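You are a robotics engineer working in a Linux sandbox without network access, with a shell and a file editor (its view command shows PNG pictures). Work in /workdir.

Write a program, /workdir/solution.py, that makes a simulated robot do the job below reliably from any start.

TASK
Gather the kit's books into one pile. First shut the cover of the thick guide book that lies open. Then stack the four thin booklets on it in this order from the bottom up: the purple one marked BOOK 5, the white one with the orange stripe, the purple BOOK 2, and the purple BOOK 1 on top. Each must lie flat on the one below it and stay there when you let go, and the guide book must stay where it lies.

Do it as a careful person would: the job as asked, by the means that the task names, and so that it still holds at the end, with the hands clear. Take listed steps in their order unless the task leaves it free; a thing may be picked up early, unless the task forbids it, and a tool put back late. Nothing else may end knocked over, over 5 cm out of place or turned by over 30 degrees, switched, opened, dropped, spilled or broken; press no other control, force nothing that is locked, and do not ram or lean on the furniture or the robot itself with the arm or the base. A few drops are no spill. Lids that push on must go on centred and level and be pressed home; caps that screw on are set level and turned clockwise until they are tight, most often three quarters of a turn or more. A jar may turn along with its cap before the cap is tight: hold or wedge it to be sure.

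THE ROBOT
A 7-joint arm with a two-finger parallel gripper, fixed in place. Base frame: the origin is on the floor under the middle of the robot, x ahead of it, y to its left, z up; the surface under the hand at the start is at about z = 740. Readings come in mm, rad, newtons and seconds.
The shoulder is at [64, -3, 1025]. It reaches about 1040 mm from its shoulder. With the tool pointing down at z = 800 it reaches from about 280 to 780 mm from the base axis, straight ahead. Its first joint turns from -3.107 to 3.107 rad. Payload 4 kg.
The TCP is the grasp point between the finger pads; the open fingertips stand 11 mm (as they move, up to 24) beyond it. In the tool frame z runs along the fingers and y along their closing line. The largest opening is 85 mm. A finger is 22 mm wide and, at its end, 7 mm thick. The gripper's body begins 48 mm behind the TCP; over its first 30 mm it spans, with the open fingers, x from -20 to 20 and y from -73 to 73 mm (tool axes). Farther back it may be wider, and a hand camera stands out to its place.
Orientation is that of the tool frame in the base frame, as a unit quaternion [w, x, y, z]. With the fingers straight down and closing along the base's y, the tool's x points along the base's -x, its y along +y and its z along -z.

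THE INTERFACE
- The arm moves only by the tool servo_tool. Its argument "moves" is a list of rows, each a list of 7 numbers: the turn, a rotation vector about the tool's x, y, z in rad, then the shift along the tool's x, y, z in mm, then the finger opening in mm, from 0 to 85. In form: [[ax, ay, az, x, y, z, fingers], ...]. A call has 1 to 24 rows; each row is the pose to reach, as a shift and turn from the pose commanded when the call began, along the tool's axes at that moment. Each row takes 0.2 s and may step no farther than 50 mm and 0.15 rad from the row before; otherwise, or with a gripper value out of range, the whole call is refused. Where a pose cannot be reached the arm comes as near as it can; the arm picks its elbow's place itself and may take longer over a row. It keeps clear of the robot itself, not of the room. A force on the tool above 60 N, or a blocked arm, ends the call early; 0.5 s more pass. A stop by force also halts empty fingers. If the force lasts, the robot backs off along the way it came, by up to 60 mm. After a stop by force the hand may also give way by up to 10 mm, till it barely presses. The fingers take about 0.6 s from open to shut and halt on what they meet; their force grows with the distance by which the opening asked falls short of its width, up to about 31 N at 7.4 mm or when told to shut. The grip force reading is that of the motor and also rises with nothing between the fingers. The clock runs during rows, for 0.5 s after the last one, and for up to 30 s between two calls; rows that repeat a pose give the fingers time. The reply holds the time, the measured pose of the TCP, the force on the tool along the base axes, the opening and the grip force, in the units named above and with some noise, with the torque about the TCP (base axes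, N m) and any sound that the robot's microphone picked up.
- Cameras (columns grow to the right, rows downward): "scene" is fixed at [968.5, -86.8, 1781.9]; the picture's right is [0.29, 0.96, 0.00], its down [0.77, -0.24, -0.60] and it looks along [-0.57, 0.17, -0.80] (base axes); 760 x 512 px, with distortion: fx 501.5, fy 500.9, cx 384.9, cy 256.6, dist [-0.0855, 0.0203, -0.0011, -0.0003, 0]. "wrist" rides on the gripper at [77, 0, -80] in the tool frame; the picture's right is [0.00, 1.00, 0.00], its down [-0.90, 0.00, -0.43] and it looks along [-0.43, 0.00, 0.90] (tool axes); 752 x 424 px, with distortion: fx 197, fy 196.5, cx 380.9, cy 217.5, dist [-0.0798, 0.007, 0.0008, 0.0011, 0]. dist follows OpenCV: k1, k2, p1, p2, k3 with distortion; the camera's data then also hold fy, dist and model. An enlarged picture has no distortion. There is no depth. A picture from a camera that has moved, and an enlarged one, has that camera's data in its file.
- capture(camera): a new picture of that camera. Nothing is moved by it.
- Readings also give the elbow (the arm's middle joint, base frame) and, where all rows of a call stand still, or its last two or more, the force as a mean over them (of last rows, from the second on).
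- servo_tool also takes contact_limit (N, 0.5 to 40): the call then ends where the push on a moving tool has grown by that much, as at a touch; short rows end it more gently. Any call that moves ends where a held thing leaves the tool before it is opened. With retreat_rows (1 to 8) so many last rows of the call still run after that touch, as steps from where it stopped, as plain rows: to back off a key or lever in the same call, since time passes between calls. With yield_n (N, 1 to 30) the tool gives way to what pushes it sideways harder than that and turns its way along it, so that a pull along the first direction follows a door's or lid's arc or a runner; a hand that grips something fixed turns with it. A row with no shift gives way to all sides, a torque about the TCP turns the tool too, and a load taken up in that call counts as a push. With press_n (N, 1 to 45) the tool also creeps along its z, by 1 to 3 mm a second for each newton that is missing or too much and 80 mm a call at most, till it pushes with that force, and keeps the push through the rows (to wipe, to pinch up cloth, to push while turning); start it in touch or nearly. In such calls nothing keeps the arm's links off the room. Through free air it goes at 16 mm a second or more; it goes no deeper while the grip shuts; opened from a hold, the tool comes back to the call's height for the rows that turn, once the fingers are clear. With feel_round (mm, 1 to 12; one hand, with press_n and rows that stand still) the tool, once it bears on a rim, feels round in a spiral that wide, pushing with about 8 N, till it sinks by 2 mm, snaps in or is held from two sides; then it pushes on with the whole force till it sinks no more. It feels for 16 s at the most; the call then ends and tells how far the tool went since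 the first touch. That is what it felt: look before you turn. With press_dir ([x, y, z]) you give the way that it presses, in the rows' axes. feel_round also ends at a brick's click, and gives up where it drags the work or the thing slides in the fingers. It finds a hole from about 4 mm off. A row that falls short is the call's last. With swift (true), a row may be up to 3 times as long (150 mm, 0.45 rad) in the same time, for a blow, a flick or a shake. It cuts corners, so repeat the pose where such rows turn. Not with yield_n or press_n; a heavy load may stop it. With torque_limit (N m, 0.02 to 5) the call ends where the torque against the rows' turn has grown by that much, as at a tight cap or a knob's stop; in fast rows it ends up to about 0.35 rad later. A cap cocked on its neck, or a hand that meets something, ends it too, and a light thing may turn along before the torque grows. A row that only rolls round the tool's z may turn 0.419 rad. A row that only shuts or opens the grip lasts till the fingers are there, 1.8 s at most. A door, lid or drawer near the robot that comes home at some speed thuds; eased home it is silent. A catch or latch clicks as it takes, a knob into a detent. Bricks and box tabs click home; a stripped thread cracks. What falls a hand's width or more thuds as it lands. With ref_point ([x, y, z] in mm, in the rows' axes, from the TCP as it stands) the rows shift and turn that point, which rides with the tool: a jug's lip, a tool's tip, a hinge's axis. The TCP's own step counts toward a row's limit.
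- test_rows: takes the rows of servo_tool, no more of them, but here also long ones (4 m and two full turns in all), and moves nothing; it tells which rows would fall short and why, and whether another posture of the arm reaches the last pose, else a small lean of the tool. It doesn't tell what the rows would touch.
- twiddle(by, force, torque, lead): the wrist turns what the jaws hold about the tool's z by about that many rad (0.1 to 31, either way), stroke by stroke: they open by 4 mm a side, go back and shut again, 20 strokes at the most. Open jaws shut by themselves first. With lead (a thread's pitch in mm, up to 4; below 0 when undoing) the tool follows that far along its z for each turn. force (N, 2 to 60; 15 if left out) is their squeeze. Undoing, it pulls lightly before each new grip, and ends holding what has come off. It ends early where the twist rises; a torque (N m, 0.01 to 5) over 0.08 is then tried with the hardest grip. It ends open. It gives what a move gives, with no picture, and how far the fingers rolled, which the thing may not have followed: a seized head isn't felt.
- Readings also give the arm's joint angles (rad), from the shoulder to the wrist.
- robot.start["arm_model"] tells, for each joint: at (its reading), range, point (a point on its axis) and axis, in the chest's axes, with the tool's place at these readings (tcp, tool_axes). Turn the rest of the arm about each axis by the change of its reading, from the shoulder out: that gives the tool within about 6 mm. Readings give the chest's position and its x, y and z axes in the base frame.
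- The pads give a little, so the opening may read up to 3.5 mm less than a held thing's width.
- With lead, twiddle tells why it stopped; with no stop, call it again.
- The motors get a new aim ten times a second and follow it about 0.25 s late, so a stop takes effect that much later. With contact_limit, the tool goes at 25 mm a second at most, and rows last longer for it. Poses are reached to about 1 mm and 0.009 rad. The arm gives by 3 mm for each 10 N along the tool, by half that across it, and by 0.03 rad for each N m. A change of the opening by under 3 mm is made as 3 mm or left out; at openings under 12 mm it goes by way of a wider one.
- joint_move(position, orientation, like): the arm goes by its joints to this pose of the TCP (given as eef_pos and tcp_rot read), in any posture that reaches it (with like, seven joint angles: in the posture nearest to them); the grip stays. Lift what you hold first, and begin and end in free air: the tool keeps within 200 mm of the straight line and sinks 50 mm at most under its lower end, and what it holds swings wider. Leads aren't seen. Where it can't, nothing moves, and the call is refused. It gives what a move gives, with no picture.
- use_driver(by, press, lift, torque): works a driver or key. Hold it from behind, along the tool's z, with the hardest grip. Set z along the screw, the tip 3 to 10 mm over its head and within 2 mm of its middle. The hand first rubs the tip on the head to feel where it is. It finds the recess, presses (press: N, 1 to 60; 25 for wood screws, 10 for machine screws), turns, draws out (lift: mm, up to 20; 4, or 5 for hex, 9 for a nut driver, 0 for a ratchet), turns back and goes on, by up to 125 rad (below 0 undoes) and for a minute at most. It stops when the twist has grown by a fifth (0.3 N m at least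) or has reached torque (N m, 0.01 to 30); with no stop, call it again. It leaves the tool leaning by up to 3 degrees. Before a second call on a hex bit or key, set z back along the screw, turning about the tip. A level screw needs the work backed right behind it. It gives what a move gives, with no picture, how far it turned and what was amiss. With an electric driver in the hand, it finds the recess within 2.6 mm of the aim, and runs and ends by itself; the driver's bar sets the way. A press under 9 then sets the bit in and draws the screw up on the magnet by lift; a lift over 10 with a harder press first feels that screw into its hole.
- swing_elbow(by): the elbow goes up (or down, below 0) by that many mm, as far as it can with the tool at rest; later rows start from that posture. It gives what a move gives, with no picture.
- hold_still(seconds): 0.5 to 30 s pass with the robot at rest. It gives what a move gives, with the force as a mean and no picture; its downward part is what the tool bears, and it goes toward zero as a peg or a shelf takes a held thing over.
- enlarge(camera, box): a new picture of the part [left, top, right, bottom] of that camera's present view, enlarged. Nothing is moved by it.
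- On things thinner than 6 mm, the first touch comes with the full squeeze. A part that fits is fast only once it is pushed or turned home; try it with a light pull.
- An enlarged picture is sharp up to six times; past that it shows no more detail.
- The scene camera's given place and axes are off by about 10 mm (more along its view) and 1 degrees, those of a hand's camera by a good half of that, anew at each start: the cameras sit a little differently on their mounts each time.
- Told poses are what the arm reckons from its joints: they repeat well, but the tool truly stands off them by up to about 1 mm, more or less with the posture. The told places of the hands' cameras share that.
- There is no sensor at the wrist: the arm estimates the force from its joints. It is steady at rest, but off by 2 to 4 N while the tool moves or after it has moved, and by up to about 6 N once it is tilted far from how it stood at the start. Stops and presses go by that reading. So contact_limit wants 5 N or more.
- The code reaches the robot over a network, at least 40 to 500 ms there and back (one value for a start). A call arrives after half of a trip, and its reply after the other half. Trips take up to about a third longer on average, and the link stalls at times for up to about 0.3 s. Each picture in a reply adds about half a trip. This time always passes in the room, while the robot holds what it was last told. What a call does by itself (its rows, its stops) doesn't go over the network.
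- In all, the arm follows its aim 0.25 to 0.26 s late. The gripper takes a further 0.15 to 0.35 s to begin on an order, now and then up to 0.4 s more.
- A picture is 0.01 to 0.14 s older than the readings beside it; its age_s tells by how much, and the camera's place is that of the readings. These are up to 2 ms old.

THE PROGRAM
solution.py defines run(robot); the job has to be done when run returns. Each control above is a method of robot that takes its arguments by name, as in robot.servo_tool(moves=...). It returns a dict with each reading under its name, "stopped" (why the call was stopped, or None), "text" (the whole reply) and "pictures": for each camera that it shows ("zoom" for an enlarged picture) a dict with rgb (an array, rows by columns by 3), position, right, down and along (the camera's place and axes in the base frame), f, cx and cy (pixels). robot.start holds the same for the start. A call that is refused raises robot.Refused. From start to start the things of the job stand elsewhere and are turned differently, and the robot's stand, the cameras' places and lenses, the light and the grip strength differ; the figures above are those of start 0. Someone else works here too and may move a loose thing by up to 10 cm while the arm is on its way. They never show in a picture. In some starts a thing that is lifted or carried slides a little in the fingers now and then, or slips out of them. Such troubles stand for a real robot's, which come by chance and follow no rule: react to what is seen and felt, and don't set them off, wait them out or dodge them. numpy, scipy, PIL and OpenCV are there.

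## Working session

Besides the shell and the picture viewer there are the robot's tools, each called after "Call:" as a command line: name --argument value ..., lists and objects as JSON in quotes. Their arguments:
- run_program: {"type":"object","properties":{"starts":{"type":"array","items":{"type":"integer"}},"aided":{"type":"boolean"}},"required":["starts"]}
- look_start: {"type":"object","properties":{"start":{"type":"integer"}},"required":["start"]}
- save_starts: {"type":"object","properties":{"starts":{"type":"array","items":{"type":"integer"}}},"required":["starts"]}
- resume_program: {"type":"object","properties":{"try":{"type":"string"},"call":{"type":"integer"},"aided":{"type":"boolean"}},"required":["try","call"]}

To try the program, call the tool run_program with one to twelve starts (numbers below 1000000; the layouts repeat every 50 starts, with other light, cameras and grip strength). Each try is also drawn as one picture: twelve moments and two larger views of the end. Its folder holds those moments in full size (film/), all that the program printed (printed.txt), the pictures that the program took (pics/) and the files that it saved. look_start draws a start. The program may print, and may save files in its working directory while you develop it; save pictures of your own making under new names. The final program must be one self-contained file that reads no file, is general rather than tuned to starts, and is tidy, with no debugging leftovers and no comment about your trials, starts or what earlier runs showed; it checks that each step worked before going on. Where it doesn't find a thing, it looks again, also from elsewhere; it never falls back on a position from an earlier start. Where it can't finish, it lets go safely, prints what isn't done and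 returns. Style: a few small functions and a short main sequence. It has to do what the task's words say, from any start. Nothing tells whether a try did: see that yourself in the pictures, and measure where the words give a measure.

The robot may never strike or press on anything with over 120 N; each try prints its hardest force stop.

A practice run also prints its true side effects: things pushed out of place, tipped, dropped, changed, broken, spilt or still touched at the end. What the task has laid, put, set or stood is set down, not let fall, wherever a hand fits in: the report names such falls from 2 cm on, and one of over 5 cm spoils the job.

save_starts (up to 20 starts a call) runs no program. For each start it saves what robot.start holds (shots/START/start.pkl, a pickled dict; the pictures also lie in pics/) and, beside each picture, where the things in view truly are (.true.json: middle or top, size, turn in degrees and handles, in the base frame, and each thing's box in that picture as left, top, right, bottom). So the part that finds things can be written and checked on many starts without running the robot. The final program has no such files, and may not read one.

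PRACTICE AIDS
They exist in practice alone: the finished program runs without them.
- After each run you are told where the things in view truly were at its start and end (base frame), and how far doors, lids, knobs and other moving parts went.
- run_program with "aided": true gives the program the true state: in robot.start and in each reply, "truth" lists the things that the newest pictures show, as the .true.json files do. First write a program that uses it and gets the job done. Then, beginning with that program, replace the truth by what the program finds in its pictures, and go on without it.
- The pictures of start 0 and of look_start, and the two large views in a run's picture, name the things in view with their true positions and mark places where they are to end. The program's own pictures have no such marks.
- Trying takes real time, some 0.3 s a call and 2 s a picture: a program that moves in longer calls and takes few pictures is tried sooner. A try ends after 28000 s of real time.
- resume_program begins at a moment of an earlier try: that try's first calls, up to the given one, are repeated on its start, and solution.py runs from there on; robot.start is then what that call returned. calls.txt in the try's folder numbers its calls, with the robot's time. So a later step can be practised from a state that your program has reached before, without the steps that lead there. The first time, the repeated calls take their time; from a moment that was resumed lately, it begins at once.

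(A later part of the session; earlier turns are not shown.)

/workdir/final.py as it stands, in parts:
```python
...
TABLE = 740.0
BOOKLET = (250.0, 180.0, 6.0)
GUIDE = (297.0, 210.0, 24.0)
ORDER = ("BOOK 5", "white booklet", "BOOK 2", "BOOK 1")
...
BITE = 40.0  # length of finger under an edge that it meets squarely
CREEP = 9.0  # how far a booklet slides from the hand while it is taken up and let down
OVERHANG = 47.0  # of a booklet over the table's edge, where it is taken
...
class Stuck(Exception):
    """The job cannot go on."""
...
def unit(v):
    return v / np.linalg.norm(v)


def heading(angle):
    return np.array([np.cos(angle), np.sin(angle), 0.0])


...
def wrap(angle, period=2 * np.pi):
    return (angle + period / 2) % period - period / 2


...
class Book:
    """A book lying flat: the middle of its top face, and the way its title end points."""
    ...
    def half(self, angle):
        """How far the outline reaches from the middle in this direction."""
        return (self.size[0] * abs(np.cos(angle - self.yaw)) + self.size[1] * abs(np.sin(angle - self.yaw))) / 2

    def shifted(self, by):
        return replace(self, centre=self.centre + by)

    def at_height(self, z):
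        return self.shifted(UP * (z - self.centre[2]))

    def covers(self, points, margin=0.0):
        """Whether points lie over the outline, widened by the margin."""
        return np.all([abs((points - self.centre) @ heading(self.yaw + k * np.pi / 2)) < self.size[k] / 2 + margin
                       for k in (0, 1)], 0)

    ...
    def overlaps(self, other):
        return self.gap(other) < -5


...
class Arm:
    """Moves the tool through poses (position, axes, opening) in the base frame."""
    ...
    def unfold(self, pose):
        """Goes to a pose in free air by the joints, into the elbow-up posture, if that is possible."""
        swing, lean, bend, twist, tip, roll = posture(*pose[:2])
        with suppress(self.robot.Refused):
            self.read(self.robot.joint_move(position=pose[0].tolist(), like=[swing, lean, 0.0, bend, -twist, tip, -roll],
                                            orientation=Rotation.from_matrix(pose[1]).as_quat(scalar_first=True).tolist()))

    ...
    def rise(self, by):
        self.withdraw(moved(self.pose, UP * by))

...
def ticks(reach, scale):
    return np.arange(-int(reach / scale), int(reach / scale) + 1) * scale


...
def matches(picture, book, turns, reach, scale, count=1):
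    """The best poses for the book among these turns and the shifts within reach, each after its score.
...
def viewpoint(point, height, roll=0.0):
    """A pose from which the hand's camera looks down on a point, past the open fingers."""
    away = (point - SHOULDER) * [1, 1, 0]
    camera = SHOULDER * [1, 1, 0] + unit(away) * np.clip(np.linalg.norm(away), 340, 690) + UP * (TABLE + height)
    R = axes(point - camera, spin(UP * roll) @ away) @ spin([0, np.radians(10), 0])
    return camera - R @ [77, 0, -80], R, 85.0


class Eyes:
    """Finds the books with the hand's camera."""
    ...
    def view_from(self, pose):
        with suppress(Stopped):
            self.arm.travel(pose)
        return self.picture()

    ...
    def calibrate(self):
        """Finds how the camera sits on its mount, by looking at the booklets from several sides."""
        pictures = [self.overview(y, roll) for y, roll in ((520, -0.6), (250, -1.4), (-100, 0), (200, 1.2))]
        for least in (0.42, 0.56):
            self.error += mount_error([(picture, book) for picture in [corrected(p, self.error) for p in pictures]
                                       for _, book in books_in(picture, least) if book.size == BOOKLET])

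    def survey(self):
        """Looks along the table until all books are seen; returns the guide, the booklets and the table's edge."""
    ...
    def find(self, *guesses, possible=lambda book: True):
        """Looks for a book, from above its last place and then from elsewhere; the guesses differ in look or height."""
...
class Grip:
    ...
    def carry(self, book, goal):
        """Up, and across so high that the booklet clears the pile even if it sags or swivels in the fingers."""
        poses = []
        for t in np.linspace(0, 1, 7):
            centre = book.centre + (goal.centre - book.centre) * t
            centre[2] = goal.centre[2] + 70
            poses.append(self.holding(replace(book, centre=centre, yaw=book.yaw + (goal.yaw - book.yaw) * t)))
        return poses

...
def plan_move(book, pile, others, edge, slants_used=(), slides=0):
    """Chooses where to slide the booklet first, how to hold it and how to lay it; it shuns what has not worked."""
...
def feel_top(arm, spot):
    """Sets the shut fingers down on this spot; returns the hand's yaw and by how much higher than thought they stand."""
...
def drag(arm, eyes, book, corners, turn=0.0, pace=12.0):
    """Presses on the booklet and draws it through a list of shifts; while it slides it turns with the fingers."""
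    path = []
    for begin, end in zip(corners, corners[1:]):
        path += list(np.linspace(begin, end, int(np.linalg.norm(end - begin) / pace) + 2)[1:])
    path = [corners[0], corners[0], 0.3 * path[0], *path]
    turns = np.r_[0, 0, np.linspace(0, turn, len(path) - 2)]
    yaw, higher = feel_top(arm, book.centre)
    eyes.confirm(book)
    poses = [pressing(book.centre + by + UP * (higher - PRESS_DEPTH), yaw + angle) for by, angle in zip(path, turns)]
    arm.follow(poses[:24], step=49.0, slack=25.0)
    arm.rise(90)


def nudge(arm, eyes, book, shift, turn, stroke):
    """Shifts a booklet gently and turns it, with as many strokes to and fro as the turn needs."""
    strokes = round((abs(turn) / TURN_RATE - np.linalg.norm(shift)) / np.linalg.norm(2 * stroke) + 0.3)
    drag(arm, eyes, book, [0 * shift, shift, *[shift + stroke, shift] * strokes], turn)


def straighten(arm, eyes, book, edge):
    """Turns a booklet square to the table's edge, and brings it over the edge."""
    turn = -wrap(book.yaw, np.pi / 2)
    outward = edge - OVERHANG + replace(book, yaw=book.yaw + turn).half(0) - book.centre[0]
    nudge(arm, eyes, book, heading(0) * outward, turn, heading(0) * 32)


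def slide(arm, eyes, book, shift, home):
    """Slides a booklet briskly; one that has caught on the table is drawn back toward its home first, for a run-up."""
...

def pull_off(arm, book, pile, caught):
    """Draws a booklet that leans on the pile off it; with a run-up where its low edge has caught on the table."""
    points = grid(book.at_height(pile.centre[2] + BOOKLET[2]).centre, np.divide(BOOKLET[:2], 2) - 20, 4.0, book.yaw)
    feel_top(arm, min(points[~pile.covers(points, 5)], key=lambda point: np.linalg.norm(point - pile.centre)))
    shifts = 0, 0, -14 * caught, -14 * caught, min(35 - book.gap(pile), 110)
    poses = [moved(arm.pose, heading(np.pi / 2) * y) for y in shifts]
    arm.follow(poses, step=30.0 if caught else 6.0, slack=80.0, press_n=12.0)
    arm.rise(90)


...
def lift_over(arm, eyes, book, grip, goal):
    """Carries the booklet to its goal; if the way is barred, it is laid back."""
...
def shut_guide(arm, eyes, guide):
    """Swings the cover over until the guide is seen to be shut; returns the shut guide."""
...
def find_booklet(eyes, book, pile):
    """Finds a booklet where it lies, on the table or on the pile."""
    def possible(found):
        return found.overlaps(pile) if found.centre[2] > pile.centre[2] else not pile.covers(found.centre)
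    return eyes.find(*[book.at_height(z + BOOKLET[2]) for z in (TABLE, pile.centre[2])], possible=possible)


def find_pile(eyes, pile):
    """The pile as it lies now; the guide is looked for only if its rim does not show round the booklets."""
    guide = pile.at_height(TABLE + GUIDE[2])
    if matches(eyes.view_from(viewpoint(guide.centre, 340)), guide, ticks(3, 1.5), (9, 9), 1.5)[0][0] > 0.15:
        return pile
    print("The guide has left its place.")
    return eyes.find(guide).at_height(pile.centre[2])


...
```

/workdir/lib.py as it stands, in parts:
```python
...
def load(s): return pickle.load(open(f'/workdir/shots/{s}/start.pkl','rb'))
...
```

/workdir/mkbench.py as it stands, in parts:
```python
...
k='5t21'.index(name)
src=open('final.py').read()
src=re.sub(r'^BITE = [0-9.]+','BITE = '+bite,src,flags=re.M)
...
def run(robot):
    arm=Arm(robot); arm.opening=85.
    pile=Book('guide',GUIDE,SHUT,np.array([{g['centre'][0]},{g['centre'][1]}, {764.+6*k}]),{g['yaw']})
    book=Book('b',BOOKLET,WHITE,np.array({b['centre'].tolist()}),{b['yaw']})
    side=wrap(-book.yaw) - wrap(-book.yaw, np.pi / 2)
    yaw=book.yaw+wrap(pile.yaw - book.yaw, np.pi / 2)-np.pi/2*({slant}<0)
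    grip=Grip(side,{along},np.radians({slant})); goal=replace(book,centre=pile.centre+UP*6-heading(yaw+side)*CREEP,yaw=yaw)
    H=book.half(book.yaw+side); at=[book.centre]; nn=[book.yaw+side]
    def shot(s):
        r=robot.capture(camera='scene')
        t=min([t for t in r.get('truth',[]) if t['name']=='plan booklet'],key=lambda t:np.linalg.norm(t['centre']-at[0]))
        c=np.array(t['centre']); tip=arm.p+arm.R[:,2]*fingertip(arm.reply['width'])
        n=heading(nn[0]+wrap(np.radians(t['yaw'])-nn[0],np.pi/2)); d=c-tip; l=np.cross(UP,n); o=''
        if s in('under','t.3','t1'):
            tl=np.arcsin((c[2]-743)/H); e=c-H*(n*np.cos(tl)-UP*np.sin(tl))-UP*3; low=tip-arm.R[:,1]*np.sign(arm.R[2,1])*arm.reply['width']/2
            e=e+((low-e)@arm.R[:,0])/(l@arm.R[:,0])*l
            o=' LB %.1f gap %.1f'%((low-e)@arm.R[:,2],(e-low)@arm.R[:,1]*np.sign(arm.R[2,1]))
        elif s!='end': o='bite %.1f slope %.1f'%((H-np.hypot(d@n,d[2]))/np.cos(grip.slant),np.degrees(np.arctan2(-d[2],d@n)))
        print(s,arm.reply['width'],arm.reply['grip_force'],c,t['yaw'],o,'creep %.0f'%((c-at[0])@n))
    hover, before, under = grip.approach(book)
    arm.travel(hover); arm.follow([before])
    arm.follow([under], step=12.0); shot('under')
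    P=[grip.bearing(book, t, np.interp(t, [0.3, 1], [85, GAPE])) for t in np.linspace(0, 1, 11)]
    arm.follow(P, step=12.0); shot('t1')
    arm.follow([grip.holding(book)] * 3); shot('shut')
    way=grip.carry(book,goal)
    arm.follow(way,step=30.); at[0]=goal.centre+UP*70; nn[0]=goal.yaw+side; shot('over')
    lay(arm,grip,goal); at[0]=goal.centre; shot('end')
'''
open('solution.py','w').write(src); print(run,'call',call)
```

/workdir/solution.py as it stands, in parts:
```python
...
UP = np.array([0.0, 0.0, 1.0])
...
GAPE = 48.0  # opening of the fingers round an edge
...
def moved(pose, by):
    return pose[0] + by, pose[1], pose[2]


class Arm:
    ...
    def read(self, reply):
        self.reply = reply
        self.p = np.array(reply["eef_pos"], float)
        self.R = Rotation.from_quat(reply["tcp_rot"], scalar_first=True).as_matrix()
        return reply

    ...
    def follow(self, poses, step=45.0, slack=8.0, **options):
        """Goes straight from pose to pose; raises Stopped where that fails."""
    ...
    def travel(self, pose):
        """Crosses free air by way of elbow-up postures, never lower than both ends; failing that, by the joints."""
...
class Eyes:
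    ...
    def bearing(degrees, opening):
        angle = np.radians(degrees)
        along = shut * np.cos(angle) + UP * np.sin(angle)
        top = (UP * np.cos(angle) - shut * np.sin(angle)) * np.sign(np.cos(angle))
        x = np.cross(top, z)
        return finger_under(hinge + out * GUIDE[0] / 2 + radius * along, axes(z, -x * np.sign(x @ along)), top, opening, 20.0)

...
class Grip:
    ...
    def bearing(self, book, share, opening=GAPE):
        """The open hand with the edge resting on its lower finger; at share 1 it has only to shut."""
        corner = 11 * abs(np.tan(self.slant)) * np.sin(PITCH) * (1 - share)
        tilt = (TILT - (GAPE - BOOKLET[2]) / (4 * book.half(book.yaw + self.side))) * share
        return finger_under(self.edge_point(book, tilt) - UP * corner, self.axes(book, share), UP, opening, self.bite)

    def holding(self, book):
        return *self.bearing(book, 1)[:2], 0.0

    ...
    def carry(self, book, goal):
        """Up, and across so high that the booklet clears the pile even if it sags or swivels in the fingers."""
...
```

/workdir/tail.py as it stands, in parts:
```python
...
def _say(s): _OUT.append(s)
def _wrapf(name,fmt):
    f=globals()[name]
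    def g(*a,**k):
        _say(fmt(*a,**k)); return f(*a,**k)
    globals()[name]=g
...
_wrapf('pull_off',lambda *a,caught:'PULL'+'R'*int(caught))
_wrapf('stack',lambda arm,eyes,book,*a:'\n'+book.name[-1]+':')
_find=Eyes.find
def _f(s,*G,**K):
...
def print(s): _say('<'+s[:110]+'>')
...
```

Call:
resume_program --try "050_start107" --call 162 --aided true

```text
start 107: the program ran to its end; ended at 426 s after 18 calls; force stops 0; side effects: none; picture: runs/058_start107/film.png
truly, at the start (base frame, mm): guide book cover middle [277.0, -320.0, 772.0], turned to 175.0 degrees (shut 0.0, open 175.0); plan booklet middle [494.0, 33.0, 743.0], turned -180.0 degrees; assembly guide book middle [482.0, -276.0, 751.0], turned 12.0 degrees; plan booklet middle [490.0, 290.0, 743.0], turned -90.0 degrees; plan booklet middle [490.0, 480.0, 743.0], turned -90.0 degrees; plan booklet middle [490.0, 670.0, 743.0], turned -90.0 degrees
truly, at the end (base frame, mm): guide book cover middle [482.0, -278.0, 763.0], turned to -0.0 degrees (shut 0.0, open 175.0); plan booklet middle [474.0, -280.0, 767.0], turned -166.0 degrees; assembly guide book middle [482.0, -278.0, 751.0], turned 13.0 degrees; plan booklet middle [478.0, -275.0, 773.0], turned -167.0 degrees; plan booklet middle [480.0, -279.0, 778.0], turned -167.0 degrees; plan booklet middle [479.0, -283.0, 784.0], turned -169.0 degrees; finished parts tray middle [720.0, -140.0, 754.0], turned -90.0 degrees; sponge middle [715.0, 15.0, 756.0]; short steel rod middle [666.0, 175.0, 745.0], turned -55.0 degrees; short steel rod middle [687.0, 161.0, 745.0], turned 162.0 degrees; plate cleaner spray trigger middle [850.0, -190.0, 920.0], turned to -0.0 degrees (shut 0.0, open 20.0); long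 screw tray middle [825.0, -90.0, 750.0], turned -86.0 degrees
truly, parts that move: guide book cover turns from 0 (shut) to 175 (open) degrees: 175 at the start, -0 to 175 on the way, -0 at the end; plate cleaner spray trigger turns from 0 (shut) to 20 (open) degrees: -0 at the start, -0 to -0 on the way, -0 at the end
under 85.2 0.1 [457. 249. 743.] -89.0  LB 38.3 gap 8.5 creep -0
t1 48.4 0.0 [462. 250. 771.] -89.0  LB 30.6 gap -0.6 creep 5
shut 6.0 22.1 [471. 249. 780.] -89.0 bite 30.8 slope 17.8 creep 14
over 6.0 21.9 [ 478. -289.  891.] -168.0 bite 24.1 slope 18.4 creep 18
end 48.4 0.0 [ 479. -283.  784.] -169.0  creep 12
```

```bash
cd /workdir; python mkbench.py 050_start102 t 18.67 -20 40; python - <<'E'
s=open('solution.py').read()
i=s.index("    arm.travel(hover); arm.follow([before])")
s=s[:i]+'''    arm.follow([before])
    arm.follow([under], step=12.0)
    P=[grip.bearing(book, t, np.interp(t, [0.3, 1], [85, GAPE])) for t in np.linspace(0, 1, 11)]
    arm.follow(P, step=12.0)
    arm.follow([grip.holding(book)] * 3); shot('shut')
    way=grip.carry(book,goal)
    for k in range(4):
        arm.follow([moved(arm.pose,UP*26)],step=30.); shot('up%.1f'%arm.reply['time'])
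    for k in range(10):
        arm.follow([arm.pose]); shot('w%.1f'%arm.reply['time'])
'''
open('solution.py','w').write(s)
E
```

```text
050_start102 call 121
```

Call:
resume_program --try "050_start102" --call 77 --aided true

```text
start 102: the program crashed; ended at 217 s after 2 calls; force stops 0; side effects: table is still touched; picture: runs/059_start102/film.png
truly, at the start (base frame, mm): guide book cover middle [256.0, -237.0, 772.0], turned to 175.0 degrees (shut 0.0, open 175.0); plan booklet middle [468.0, 61.0, 743.0], turned 179.0 degrees; assembly guide book middle [466.0, -242.0, 751.0], turned -1.0 degrees; plan booklet middle [490.0, 340.0, 743.0], turned -90.0 degrees; plan booklet middle [490.0, 530.0, 743.0], turned -90.0 degrees; plan booklet middle [490.0, 720.0, 743.0], turned -90.0 degrees
truly, at the end (base frame, mm): guide book cover middle [466.0, -242.0, 763.0], turned to -0.0 degrees (shut 0.0, open 175.0); plan booklet middle [460.0, -241.0, 767.0], turned -180.0 degrees; assembly guide book middle [466.0, -242.0, 751.0], turned -1.0 degrees; plan booklet middle [489.0, 172.0, 743.0], turned -83.0 degrees; plan booklet middle [490.0, 530.0, 743.0], turned -90.0 degrees; plan booklet middle [490.0, 720.0, 743.0], turned -90.0 degrees; short steel rod middle [666.0, 225.0, 745.0], turned -55.0 degrees; short steel rod middle [687.0, 211.0, 745.0], turned 162.0 degrees; sponge middle [715.0, 65.0, 756.0]; short steel rod middle [735.0, 234.0, 745.0], turned -5.0 degrees; large steel nut middle [691.0, 348.0, 747.0], turned -76.0 degrees; finished parts tray middle [720.0, -90.0, 754.0], turned -90.0 degrees; large steel nut middle [683.0, 387.0, 747.0], turned -36.0 degrees; large steel nut middle [677.0, 405.0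, 747.0], turned -52.0 degrees; yellow nut tray middle [705.0, 375.0, 751.0], turned -90.0 degrees; large steel nut middle [718.0, 374.0, 747.0], turned -72.0 degrees
truly, parts that move: guide book cover turns from 0 (shut) to 175 (open) degrees: 175 at the start, -0 to 175 on the way, -0 at the end
Traceback (most recent call last):
  File "solution.py", line 868, in run
    arm.follow([under], step=12.0)
    ~~~~~~~~~~^^^^^^^^^^^^^^^^^^^^
  File "solution.py", line 217, in follow
    raise Stopped(reply["stopped"] or "the arm fell short")
<run_path>.Stopped: the arm fell short
```

```bash
cd /workdir; sed -i "s/book=Book('b',BOOKLET,WHITE,.*/book=Book('b',BOOKLET,WHITE,np.array([461.875,181.4725,746.0]),-3.12413936)/" solution.py; cp solution.py h102b.py
```

```text
(no output)
```

Call:
resume_program --try "050_start102" --call 77 --aided true

```text
start 102: the program ran to its end; ended at 238 s after 33 calls; force stops 0; side effects: booklet is still touched; picture: runs/060_start102/film.png
truly, at the start (base frame, mm): guide book cover middle [256.0, -237.0, 772.0], turned to 175.0 degrees (shut 0.0, open 175.0); plan booklet middle [468.0, 61.0, 743.0], turned 179.0 degrees; assembly guide book middle [466.0, -242.0, 751.0], turned -1.0 degrees; plan booklet middle [490.0, 340.0, 743.0], turned -90.0 degrees; plan booklet middle [490.0, 530.0, 743.0], turned -90.0 degrees; plan booklet middle [490.0, 720.0, 743.0], turned -90.0 degrees
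truly, at the end (base frame, mm): guide book cover middle [466.0, -242.0, 763.0], turned to -0.0 degrees (shut 0.0, open 175.0); plan booklet middle [460.0, -241.0, 767.0], turned -180.0 degrees; assembly guide book middle [466.0, -242.0, 751.0], turned -1.0 degrees; plan booklet middle [474.0, 182.0, 882.0], turned -89.0 degrees; plan booklet middle [490.0, 530.0, 743.0], turned -90.0 degrees; plan booklet middle [490.0, 720.0, 743.0], turned -90.0 degrees; short steel rod middle [666.0, 225.0, 745.0], turned -55.0 degrees; short steel rod middle [687.0, 211.0, 745.0], turned 162.0 degrees; large steel nut middle [691.0, 348.0, 747.0], turned -76.0 degrees; sponge middle [715.0, 65.0, 756.0]; large steel nut middle [683.0, 387.0, 747.0], turned -36.0 degrees; short steel rod middle [735.0, 234.0, 745.0], turned -5.0 degrees; large steel nut middle [677.0, 405.0, 747.0], turned -52.0 degrees; yellow nut tray middle [705.0, 375.0, 751.0], turned -90.0 degrees; large steel nut middle [699.0, 400.0, 747.0], turned -43.0 degrees; large steel nut middle [718.0, 374.0, 747.0], turned -72.0 degrees
truly, parts that move: guide book cover turns from 0 (shut) to 175 (open) degrees: 175 at the start, -0 to 175 on the way, -0 at the end
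shut 5.5 31.6 [475. 182. 780.] -89.0 bite 34.6 slope 17.6 creep 13
up221.6 5.5 31.6 [474. 182. 805.] -89.0 bite 34.6 slope 18.0 creep 12
up222.8 5.5 32.2 [474. 182. 830.] -89.0 bite 34.6 slope 18.3 creep 12
up223.9 5.5 31.5 [474. 182. 857.] -89.0 bite 34.5 slope 18.2 creep 12
up225.2 5.5 31.5 [474. 182. 883.] -89.0 bite 34.6 slope 18.0 creep 12
w226.4 5.5 32.0 [474. 182. 882.] -89.0 bite 34.3 slope 18.5 creep 12
w227.6 5.5 32.2 [474. 182. 882.] -89.0 bite 34.3 slope 18.5 creep 12
w228.9 5.5 31.2 [474. 182. 882.] -89.0 bite 34.3 slope 18.5 creep 12
w230.1 5.5 31.5 [474. 182. 882.] -89.0 bite 34.3 slope 18.5 creep 12
w231.3 5.5 31.6 [474. 182. 882.] -89.0 bite 34.3 slope 18.5 creep 12
w232.4 5.5 32.0 [474. 182. 882.] -89.0 bite 34.3 slope 18.5 creep 12
w233.8 5.5 31.9 [474. 182. 882.] -89.0 bite 34.3 slope 18.5 creep 12
w235.0 5.5 31.5 [474. 182. 882.] -89.0 bite 34.3 slope 18.5 creep 12
w236.1 5.5 31.8 [474. 182. 882.] -89.0 bite 34.3 slope 18.5 creep 12
w237.3 5.5 32.0 [474. 182. 882.] -89.0 bite 34.3 slope 18.5 creep 12
```

```bash
cd /workdir; python - <<'E'
s=open('final.py').read()
def rep(a,b):
    global s
    assert s.count(a)==1,(a,s.count(a)); s=s.replace(a,b)
rep("centre[2] = goal.centre[2] + 70","centre[2] = goal.centre[2] + 55")
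rep("CREEP = 9.0","CREEP = 6.0")
rep('''    """Presses on the booklet and draws it through a list of shifts; while it slides it turns with the fingers."""''',
    '''    """Presses on the booklet and draws it along corners given from its middle; sliding, it turns with the fingers."""''')
rep("path = [corners[0], corners[0], 0.3 * path[0], *path]","path = [corners[0], corners[0], 0.7 * corners[0] + 0.3 * path[0], *path]")
rep("yaw, higher = feel_top(arm, book.centre)","yaw, higher = feel_top(arm, book.centre + corners[0])")
rep('''def pull_off(arm, book, pile, caught):''','''def pull_on(arm, eyes, book, pile):
    """Presses a booklet that lies half on the pile flat, where the pile bears it, and draws it to the middle."""
    book = book.at_height(pile.centre[2] + BOOKLET[2])
    off = (pile.centre - book.centre) * [1, 1, 0]
    drag(arm, eyes, book, [unit(off) * 60, unit(off) * 60 + off])


def pull_off(arm, book, pile, caught):''')
i=s.index("def find_pile(eyes, pile):"); 
s=s[:i]+'''def find_guide(eyes, guide):
    """The shut guide as it lies now; it is looked for only if its rim does not show round the booklets."""
    if matches(eyes.view_from(viewpoint(guide.centre, 340)), guide, ticks(3, 1.5), (9, 9), 1.5)[0][0] > 0.15:
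        return guide
    print("The guide has left its place.")
    return eyes.find(guide)


def stack(arm, eyes, books, level, edge):
    """Brings books[level] onto the pile of those before it. It looks after every step and goes on from what it sees.

    After a lift that has failed, it first makes sure of the booklet below.
    """
    home, slants_used, slides, tolerance, lifted = books[level].centre, [], 0, 14.0, False
    for _ in range(24):
        last, pile = books[level], books[0].shifted(UP * BOOKLET[2] * (level - 1))
        book = books[level] = find_booklet(eyes, last, pile)
        off, askew = (pile.centre - book.centre) * [1, 1, 0], wrap(pile.yaw - book.yaw, np.pi / 2)
        if np.linalg.norm(off) < tolerance and abs(askew) < tolerance / 80:
            return
        try:
            if pile.covers(book.centre, -20):
                tolerance += 2
                nudge(arm, eyes, book, off, askew, heading(pile.yaw) * 24)
            elif pile.covers(book.centre, 30):
                pull_on(arm, eyes, book, pile)
            elif book.overlaps(pile):
                pull_off(arm, book, pile, caught=np.linalg.norm(book.centre - last.centre) < 8)
            elif lifted and level > 1:
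                lifted = False
                stack(arm, eyes, books, level - 1, edge)
            else:
                merit, shift, grip, goal = plan_move(book, pile, books[level + 1:], edge, slants_used, slides)
                if merit < -5 and abs(wrap(book.yaw, np.pi / 2)) > np.radians(4):
                    straighten(arm, eyes, book, edge)
                elif grip is None:
                    raise Stuck(f"no way to take {book.name}")
                elif shift.any():
                    slide(arm, eyes, book, shift, home)
                    books[level], slides = book.shifted(shift), slides + 1
                else:
                    slants_used, lifted = [*slants_used, grip.slant], True
                    lift_over(arm, eyes, book, grip, goal)
                    books[0], books[level] = find_guide(eyes, books[0]), goal
        except Stopped as stop:
            print(f"{book.name}: {stop}")
            arm.rise(90)
    raise Stuck(f"{book.name} does not come to lie on the pile")


def run(robot):
    arm = Arm(robot)
    eyes = Eyes(arm)
    to_do = ["shut the guide", *[f"stack {name}" for name in ORDER]]
    try:
        arm.unfold(viewpoint(np.array([600, 0, TABLE]), 440))
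        eyes.calibrate()
        guide, booklets, edge = eyes.survey()
        books = [shut_guide(arm, eyes, guide), *booklets]
        to_do.pop(0)
        for level in range(1, len(books)):
            stack(arm, eyes, books, level, edge)
            to_do.pop(0)
        print("The guide is shut and the four booklets are stacked on it.")
    except Stuck as reason:
        print(f"Stopped: {reason}. Not done: {', '.join(to_do)}.")
'''
open('final.py','w').write(s)
t=open('tail.py').read()
t=t.replace("_wrapf('stack',lambda arm,eyes,book,*a:'\\n'+book.name[-1]+':')","_wrapf('stack',lambda arm,eyes,books,level,*a:'\\n'+books[level].name[-1]+':')\n_wrapf('pull_on',lambda *a:'PULLON')")
open('tail.py','w').write(t)
E
python - <<'E'
import pickle,sys
sys.path.insert(0,'/workdir')
from final import *
L,_=pickle.load(open('/workdir/runs/050_start134/log.pkl','rb'))
F=[e['found'] for e in L if 'found' in e]
g=Book(**[f for f in F if f['name']=='guide'][-1]).at_height(782.)
for f in F:
    if f['name']=='BOOK 1' and f['centre'][2]<750:
        b=Book(**f); print(b.centre,b.yaw,g.centre,g.yaw)
        for sl in (0,1):
            m,sh,gr,goal=plan_move(b,g,[],278.0,(),sl); print(m,sh,gr,np.degrees(goal.yaw-b.yaw))
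E
OMP_NUM_THREADS=1 python offl2.py > my/plan_v5.txt; grep -E 'X|NONE|m[0-9] |m1[0-9] |a-?91' my/plan_v5.txt | cut -c1-170
```

```text
[388.5        717.50915854 746.        ] -3.141592653589793 [ 398.         -220.29895002  782.        ] -3.141592653589793
-19.212240973056925 [ -32.5 -720.    -0. ] Grip(side=np.float64(-3.141592653589793), along=np.float64(-56.000000000000014), slant=np.float64(0.8377580409572782)) 0.0
-22.212240973056925 [ -32.5 -720.    -0. ] Grip(side=np.float64(-3.141592653589793), along=np.float64(-56.000000000000014), slant=np.float64(0.8377580409572782)) 0.0
[358.           1.00915854 746.        ] 3.106686068549907 [ 398.         -220.29895002  782.        ] -3.141592653589793
-36.043925347573115 [-2.07614662 70.          0.        ] Grip(side=np.float64(-3.141592653589793), along=np.float64(0.0), slant=np.float64(-0.8377580409572782)) -88.00000000000003
-39.043925347573115 [-2.07614662 70.          0.        ] Grip(side=np.float64(-3.141592653589793), along=np.float64(0.0), slant=np.float64(-0.8377580409572782)) -88.00000000000003
2 e380 cov m42 tw1.1 tip1.3 | a-91 g48 t-0 m7 M-31| a0 g-5 t-91 m34 M4| a0 g-5 t-91 m34 M4| a0 g-5 t-91 m34 M4| 11s
7 e380 cov m34 tw1.1 tip1.6 | a-91 g48 t12 m30 M-13| a0 g-5 t-78 m34 M4| a0 g-5 t-78 m34 M4| a0 g-5 t-78 m34 M4| 13s
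9 e380 cov m43 tw1.8 tip1.2 | a30 g-48 t-89 m15 M-8| a-19 g35 t0 m42 M6| a-19 g35 t0 m42 M6| a-19 g35 t0 m42 M6| 15s
14 e380 cov m37 tw1.6 tip1.3 | a30 g-48 t-92 m17 M-6| a0 g48 t0 m32 M5| a0 g48 t0 m32 M5| a0 g48 t0 m32 M5| 16s
25 e280 cov m37 tw1.2 tip1.5 | a-56 g48 t-4 m22 M-4| a-56 g48 t0 m14 M-12| a-56 g48 t0 m14 M-12| a-56 g48 t0 m14 M-12| 16s
29 e380 cov m50 tw1.9 tip1.2 | a0 g5 t-12X m64 M-32| a0 g5 t-19 m70 M7| a0 g-20 t-102 m31 M-1| a0 g-20 t-102 m31 M-1| 14s
30 e280 cov m53 tw1.4 tip1.3 | STR(-36) a91 g-48 t-90 m25 M-14| a-19 g35 t0 m33 M6| a-19 g35 t0 m33 M6| a-19 g35 t0 m33 M6| 17s
34 e280 cov m37 tw1.2 tip1.5 | a-56 g48 t0 m14 M-12| a0 g-48 t-93 m24 M-0| a-56 g48 t0 m14 M-12| a-56 g48 t0 m14 M-12| 14s
```

```bash
cd /workdir; cat > slip2.py <<'E'


# ---- test of the recovery: the first lift of each booklet lays it off the middle
_OFF={'BOOK 5':(-10,15),'white booklet':(8,35),'BOOK 2':(24,20),'BOOK 1':(60,30)}
_lift=lift_over
def lift_over(arm,eyes,book,grip,goal):
    k=_OFF.pop(book.name,None)
    if k is None: return _lift(arm,eyes,book,grip,goal)
    _say('MISLAY%d'%k[0])
    y=replace(goal,size=GUIDE).half(np.pi/2)+k[0]
    _lift(arm,eyes,book,grip,replace(goal,centre=goal.centre+[0,y,0],yaw=goal.yaw+np.radians(k[1])*(1 if goal.yaw-book.yaw<-.7 else -.3)))
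E
cat final.py tail.py slip2.py > solution.py
```

```text
(no output)
```

Call:
run_program --starts '[106,112,119]'

```text
start 106: the program ran to its end; ended at 677 s after 270 calls; force stops 0; side effects: none; picture: runs/061_start106/film.png
truly, at the start (base frame, mm): guide book cover middle [450.0, -480.0, 772.0], turned to 175.0 degrees (shut 0.0, open 175.0); plan booklet middle [440.0, -10.0, 743.0], turned -90.0 degrees; assembly guide book middle [450.0, -270.0, 751.0], turned 90.0 degrees; plan booklet middle [451.0, 257.0, 743.0], turned 95.0 degrees; plan booklet middle [440.0, 480.0, 743.0], turned -90.0 degrees; plan booklet middle [440.0, 670.0, 743.0], turned -90.0 degrees
truly, at the end (base frame, mm): guide book cover middle [450.0, -271.0, 763.0], turned to -0.0 degrees (shut 0.0, open 175.0); plan booklet middle [451.0, -282.0, 767.0], turned -97.0 degrees; assembly guide book middle [450.0, -271.0, 751.0], turned 90.0 degrees; plan booklet middle [445.0, -281.0, 773.0], turned 81.0 degrees; plan booklet middle [452.0, -268.0, 778.0], turned -89.0 degrees; plan booklet middle [451.0, -269.0, 784.0], turned -89.0 degrees; finished parts tray middle [670.0, -140.0, 754.0], turned -90.0 degrees; plate cleaner spray trigger middle [800.0, -190.0, 920.0], turned to -0.0 degrees (shut 0.0, open 20.0); sponge middle [665.0, 15.0, 756.0]
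truly, parts that move: guide book cover turns from 0 (shut) to 175 (open) degrees: 175 at the start, -0 to 175 on the way, -0 at the end; plate cleaner spray trigger turns from 0 (shut) to 20 (open) degrees: -0 at the start, -0 to -0 on the way, -0 at the end; parts scale tare button slides from 0 (shut) to 2 (open) mm: -0 at the start, -0 to -0 on the way, -0 at the end; foot block jaw slides from 0 (shut) to 3 (open) mm: 3 at the start, 3 to 3 on the way, 3 at the end
UNFOLD ? n7 edge 332.9 err[-4  3  5] [0 0 0] [0 -2 0] 
5: [0 -3 0] slide -29 -50 [2 2 -2] MISLAY-10 lift a-19 s48 t-3 [2 108 -1^] PULLON [6 -103 -1^] 
t: [2 0 0] slide -43 -300 [0 6 -2] MISLAY8 lift a-19 s48 t-13 [5 126 -10] PULLON [-4 -127 3^] 
2: [2 0 0] slide -31 -540 [-2 0 0] MISLAY24 lift a-19 s48 t-6 ? [-2 146 -9] PULL [8 64 11] 
t: [-2 -10 -2^] [2 0 -0] slide -43 0 [-2 2 0] lift a-56 s35 t-1 [6 4 0^] 
1: [2 0 0] slide -31 -730 [4 18 0] MISLAY60 lift a-37 s48 t-9 ? [-6 186 -12] PULL [-5 48 15] 
2: [14 46 4^] NUDGE -14 -50 -4 [-14 -48 -3^] [0 0 0] slide -24 -10 [2 2 -2] lift a-37 s48 t-0 [6 0 2^] <The guide is shut and the four booklets are stacked on it.> t674 elbow 1126 j3 1.3

start 112: the program ran to its end; ended at 737 s after 284 calls; force stops 0; side effects: none; picture: runs/061_start112/film.png
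truly, at the start (base frame, mm): guide book cover middle [197.0, -397.0, 772.0], turned to 175.0 degrees (shut 0.0, open 175.0); plan booklet middle [371.0, -51.0, 743.0], turned -171.0 degrees; assembly guide book middle [405.0, -367.0, 751.0], turned 8.0 degrees; plan booklet middle [394.0, 198.0, 743.0], turned 88.0 degrees; plan booklet middle [390.0, 430.0, 743.0], turned -90.0 degrees; plan booklet middle [390.0, 620.0, 743.0], turned -90.0 degrees
truly, at the end (base frame, mm): guide book cover middle [406.0, -369.0, 763.0], turned to -0.0 degrees (shut 0.0, open 175.0); plan booklet middle [407.0, -369.0, 767.0], turned -178.0 degrees; assembly guide book middle [406.0, -369.0, 751.0], turned 8.0 degrees; plan booklet middle [401.0, -363.0, 773.0], turned 15.0 degrees; plan booklet middle [413.0, -366.0, 778.0], turned -172.0 degrees; plan booklet middle [410.0, -370.0, 784.0], turned -171.0 degrees; finished parts tray middle [620.0, -190.0, 754.0], turned -90.0 degrees; plate cleaner spray trigger middle [750.0, -240.0, 920.0], turned to -0.0 degrees (shut 0.0, open 20.0); spare nut bag middle [521.0, -652.0, 749.0], turned -90.0 degrees
truly, parts that move: guide book cover turns from 0 (shut) to 175 (open) degrees: 175 at the start, -0 to 175 on the way, -0 at the end; plate cleaner spray trigger turns from 0 (shut) to 20 (open) degrees: -0 at the start, -0 to -0 on the way, -0 at the end; foot block jaw slides from 0 (shut) to 3 (open) mm: 3 at the start, 3 to 3 on the way, 3 at the end; parts scale tare button slides from 0 (shut) to 2 (open) mm: -0 at the start, -0 to -0 on the way, -0 at the end
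UNFOLD n7 edge 279.6 err[-1  0 10] [0 0 0] [-2 -2 0] 
5: [0 0 0] slide -48 -30 [4 2 3] MISLAY-10 lift a30 s48 t-9 [2 164 -5] PULLON <BOOK 5: it has been moved> [-4 -14 -0^] PULLON [10 -150 -2^] 
t: [0 0 0] slide -36 -120 [2 2 0] MISLAY8 lift a0 s-48 t-45 [5 174 34] PULLON [-5 -184 4^] NUDGE 1 4 -39 [-2 17 -30^] 
2: [0 0 0] slide -31 -320 [2 2 2] MISLAY24 lift a0 s-48 t-63 ? ? [4 178 19^+] PULL [-7 115 2] 
t: [0 -7 -2^] [-2 0 1] slide -85 -10 [0 0 0] lift a0 s5 t-21 [15 4 0^] 
1: [0 0 0] slide -31 -510 [2 4 0] MISLAY60 lift a0 s-48 t-52 ? ? ? ? [6 217 30+] PULL [2 84 1] 
2: [0 0 0^] [0 0 0] slide -87 -10 [0 -2 -2] lift a30 s5 t-29 [13 0 0^] <The guide is shut and the four booklets are stacked on it.> t733 elbow 1092 j3 1.3

start 119: the program ran to its end; ended at 700 s after 336 calls; force stops 0; side effects: none; picture: runs/061_start119/film.png
truly, at the start (base frame, mm): guide book cover middle [267.0, -341.0, 772.0], turned to 175.0 degrees (shut 0.0, open 175.0); plan booklet middle [501.0, -42.0, 743.0], turned 88.0 degrees; assembly guide book middle [476.0, -354.0, 751.0], turned -4.0 degrees; plan booklet middle [497.0, 273.0, 743.0], turned -85.0 degrees; plan booklet middle [490.0, 480.0, 743.0], turned -90.0 degrees; plan booklet middle [490.0, 670.0, 743.0], turned -90.0 degrees
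truly, at the end (base frame, mm): guide book cover middle [476.0, -355.0, 763.0], turned to -0.0 degrees (shut 0.0, open 175.0); plan booklet middle [476.0, -350.0, 767.0], turned 5.0 degrees; assembly guide book middle [476.0, -355.0, 751.0], turned -3.0 degrees; plan booklet middle [477.0, -355.0, 773.0], turned -176.0 degrees; plan booklet middle [479.0, -368.0, 778.0], turned 176.0 degrees; plan booklet middle [474.0, -355.0, 784.0], turned 176.0 degrees; finished parts tray middle [720.0, -140.0, 754.0], turned -90.0 degrees; spare nut bag middle [621.0, -602.0, 749.0], turned -90.0 degrees
truly, parts that move: guide book cover turns from 0 (shut) to 175 (open) degrees: 175 at the start, -0 to 175 on the way, -0 at the end; plate cleaner spray trigger turns from 0 (shut) to 20 (open) degrees: -0 at the start, -0 to -0 on the way, -0 at the end; parts scale tare button slides from 0 (shut) to 2 (open) mm: -0 at the start, -0 to -0 on the way, -0 at the end
UNFOLD ? n7 edge 381.1 err[-9  3 -8] [-4 2 -0] [2 0 0] 
5: [0 -2 -0] slide -42 90 [5 -5 -9] MISLAY-10 lift a-19 s-48 t-68 [2 135 16^] PULLON [0 -142 0^] NUDGE -2 1 -16 [2 4 -3^] NUDGE -4 -3 -13 [-4 2 -3^] 
t: [-2 -2 0] slide -38 -50 [2 0 0] MISLAY8 lift a0 s-20 t-63 [-5 165 34] PULLON [13 -177 2^] NUDGE -8 6 -36 [-6 22 -18^] NUDGE -2 -16 -18 [-2 -15 -10^] 
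2: [-2 -2 0] slide -31 -220 [0 5 8] MISLAY24 lift a0 s-20 t-82 ? ? [2 174 18^+] PULL [4 87 -1] PULL [-4 28 -2] 
t: [0 -2 0^] [0 0 0] slide -54 10 [2 0 -1] lift a0 s35 t-14 [8 0 0^] 
1: [0 0 0] slide -32 -410 [-2 14 0] MISLAY60 lift a0 s-5 t-63 ? ? ? [3 208 28^+] PULL [0 38 1^] PULL [2 2 0^] PULLR [0 22 2] PULL [0 32 -1] 
2: [2 -14 0^] [0 0 0] slide -65 10 [0 -2 -2] lift a0 s20 t-28 [4 0 -0^] <The guide is shut and the four booklets are stacked on it.> t698 elbow 1121 j3 2.1
```

```bash
cd /workdir; cp final.py final_v4.py; cat final.py tail.py > solution.py
```

```text
(no output)
```

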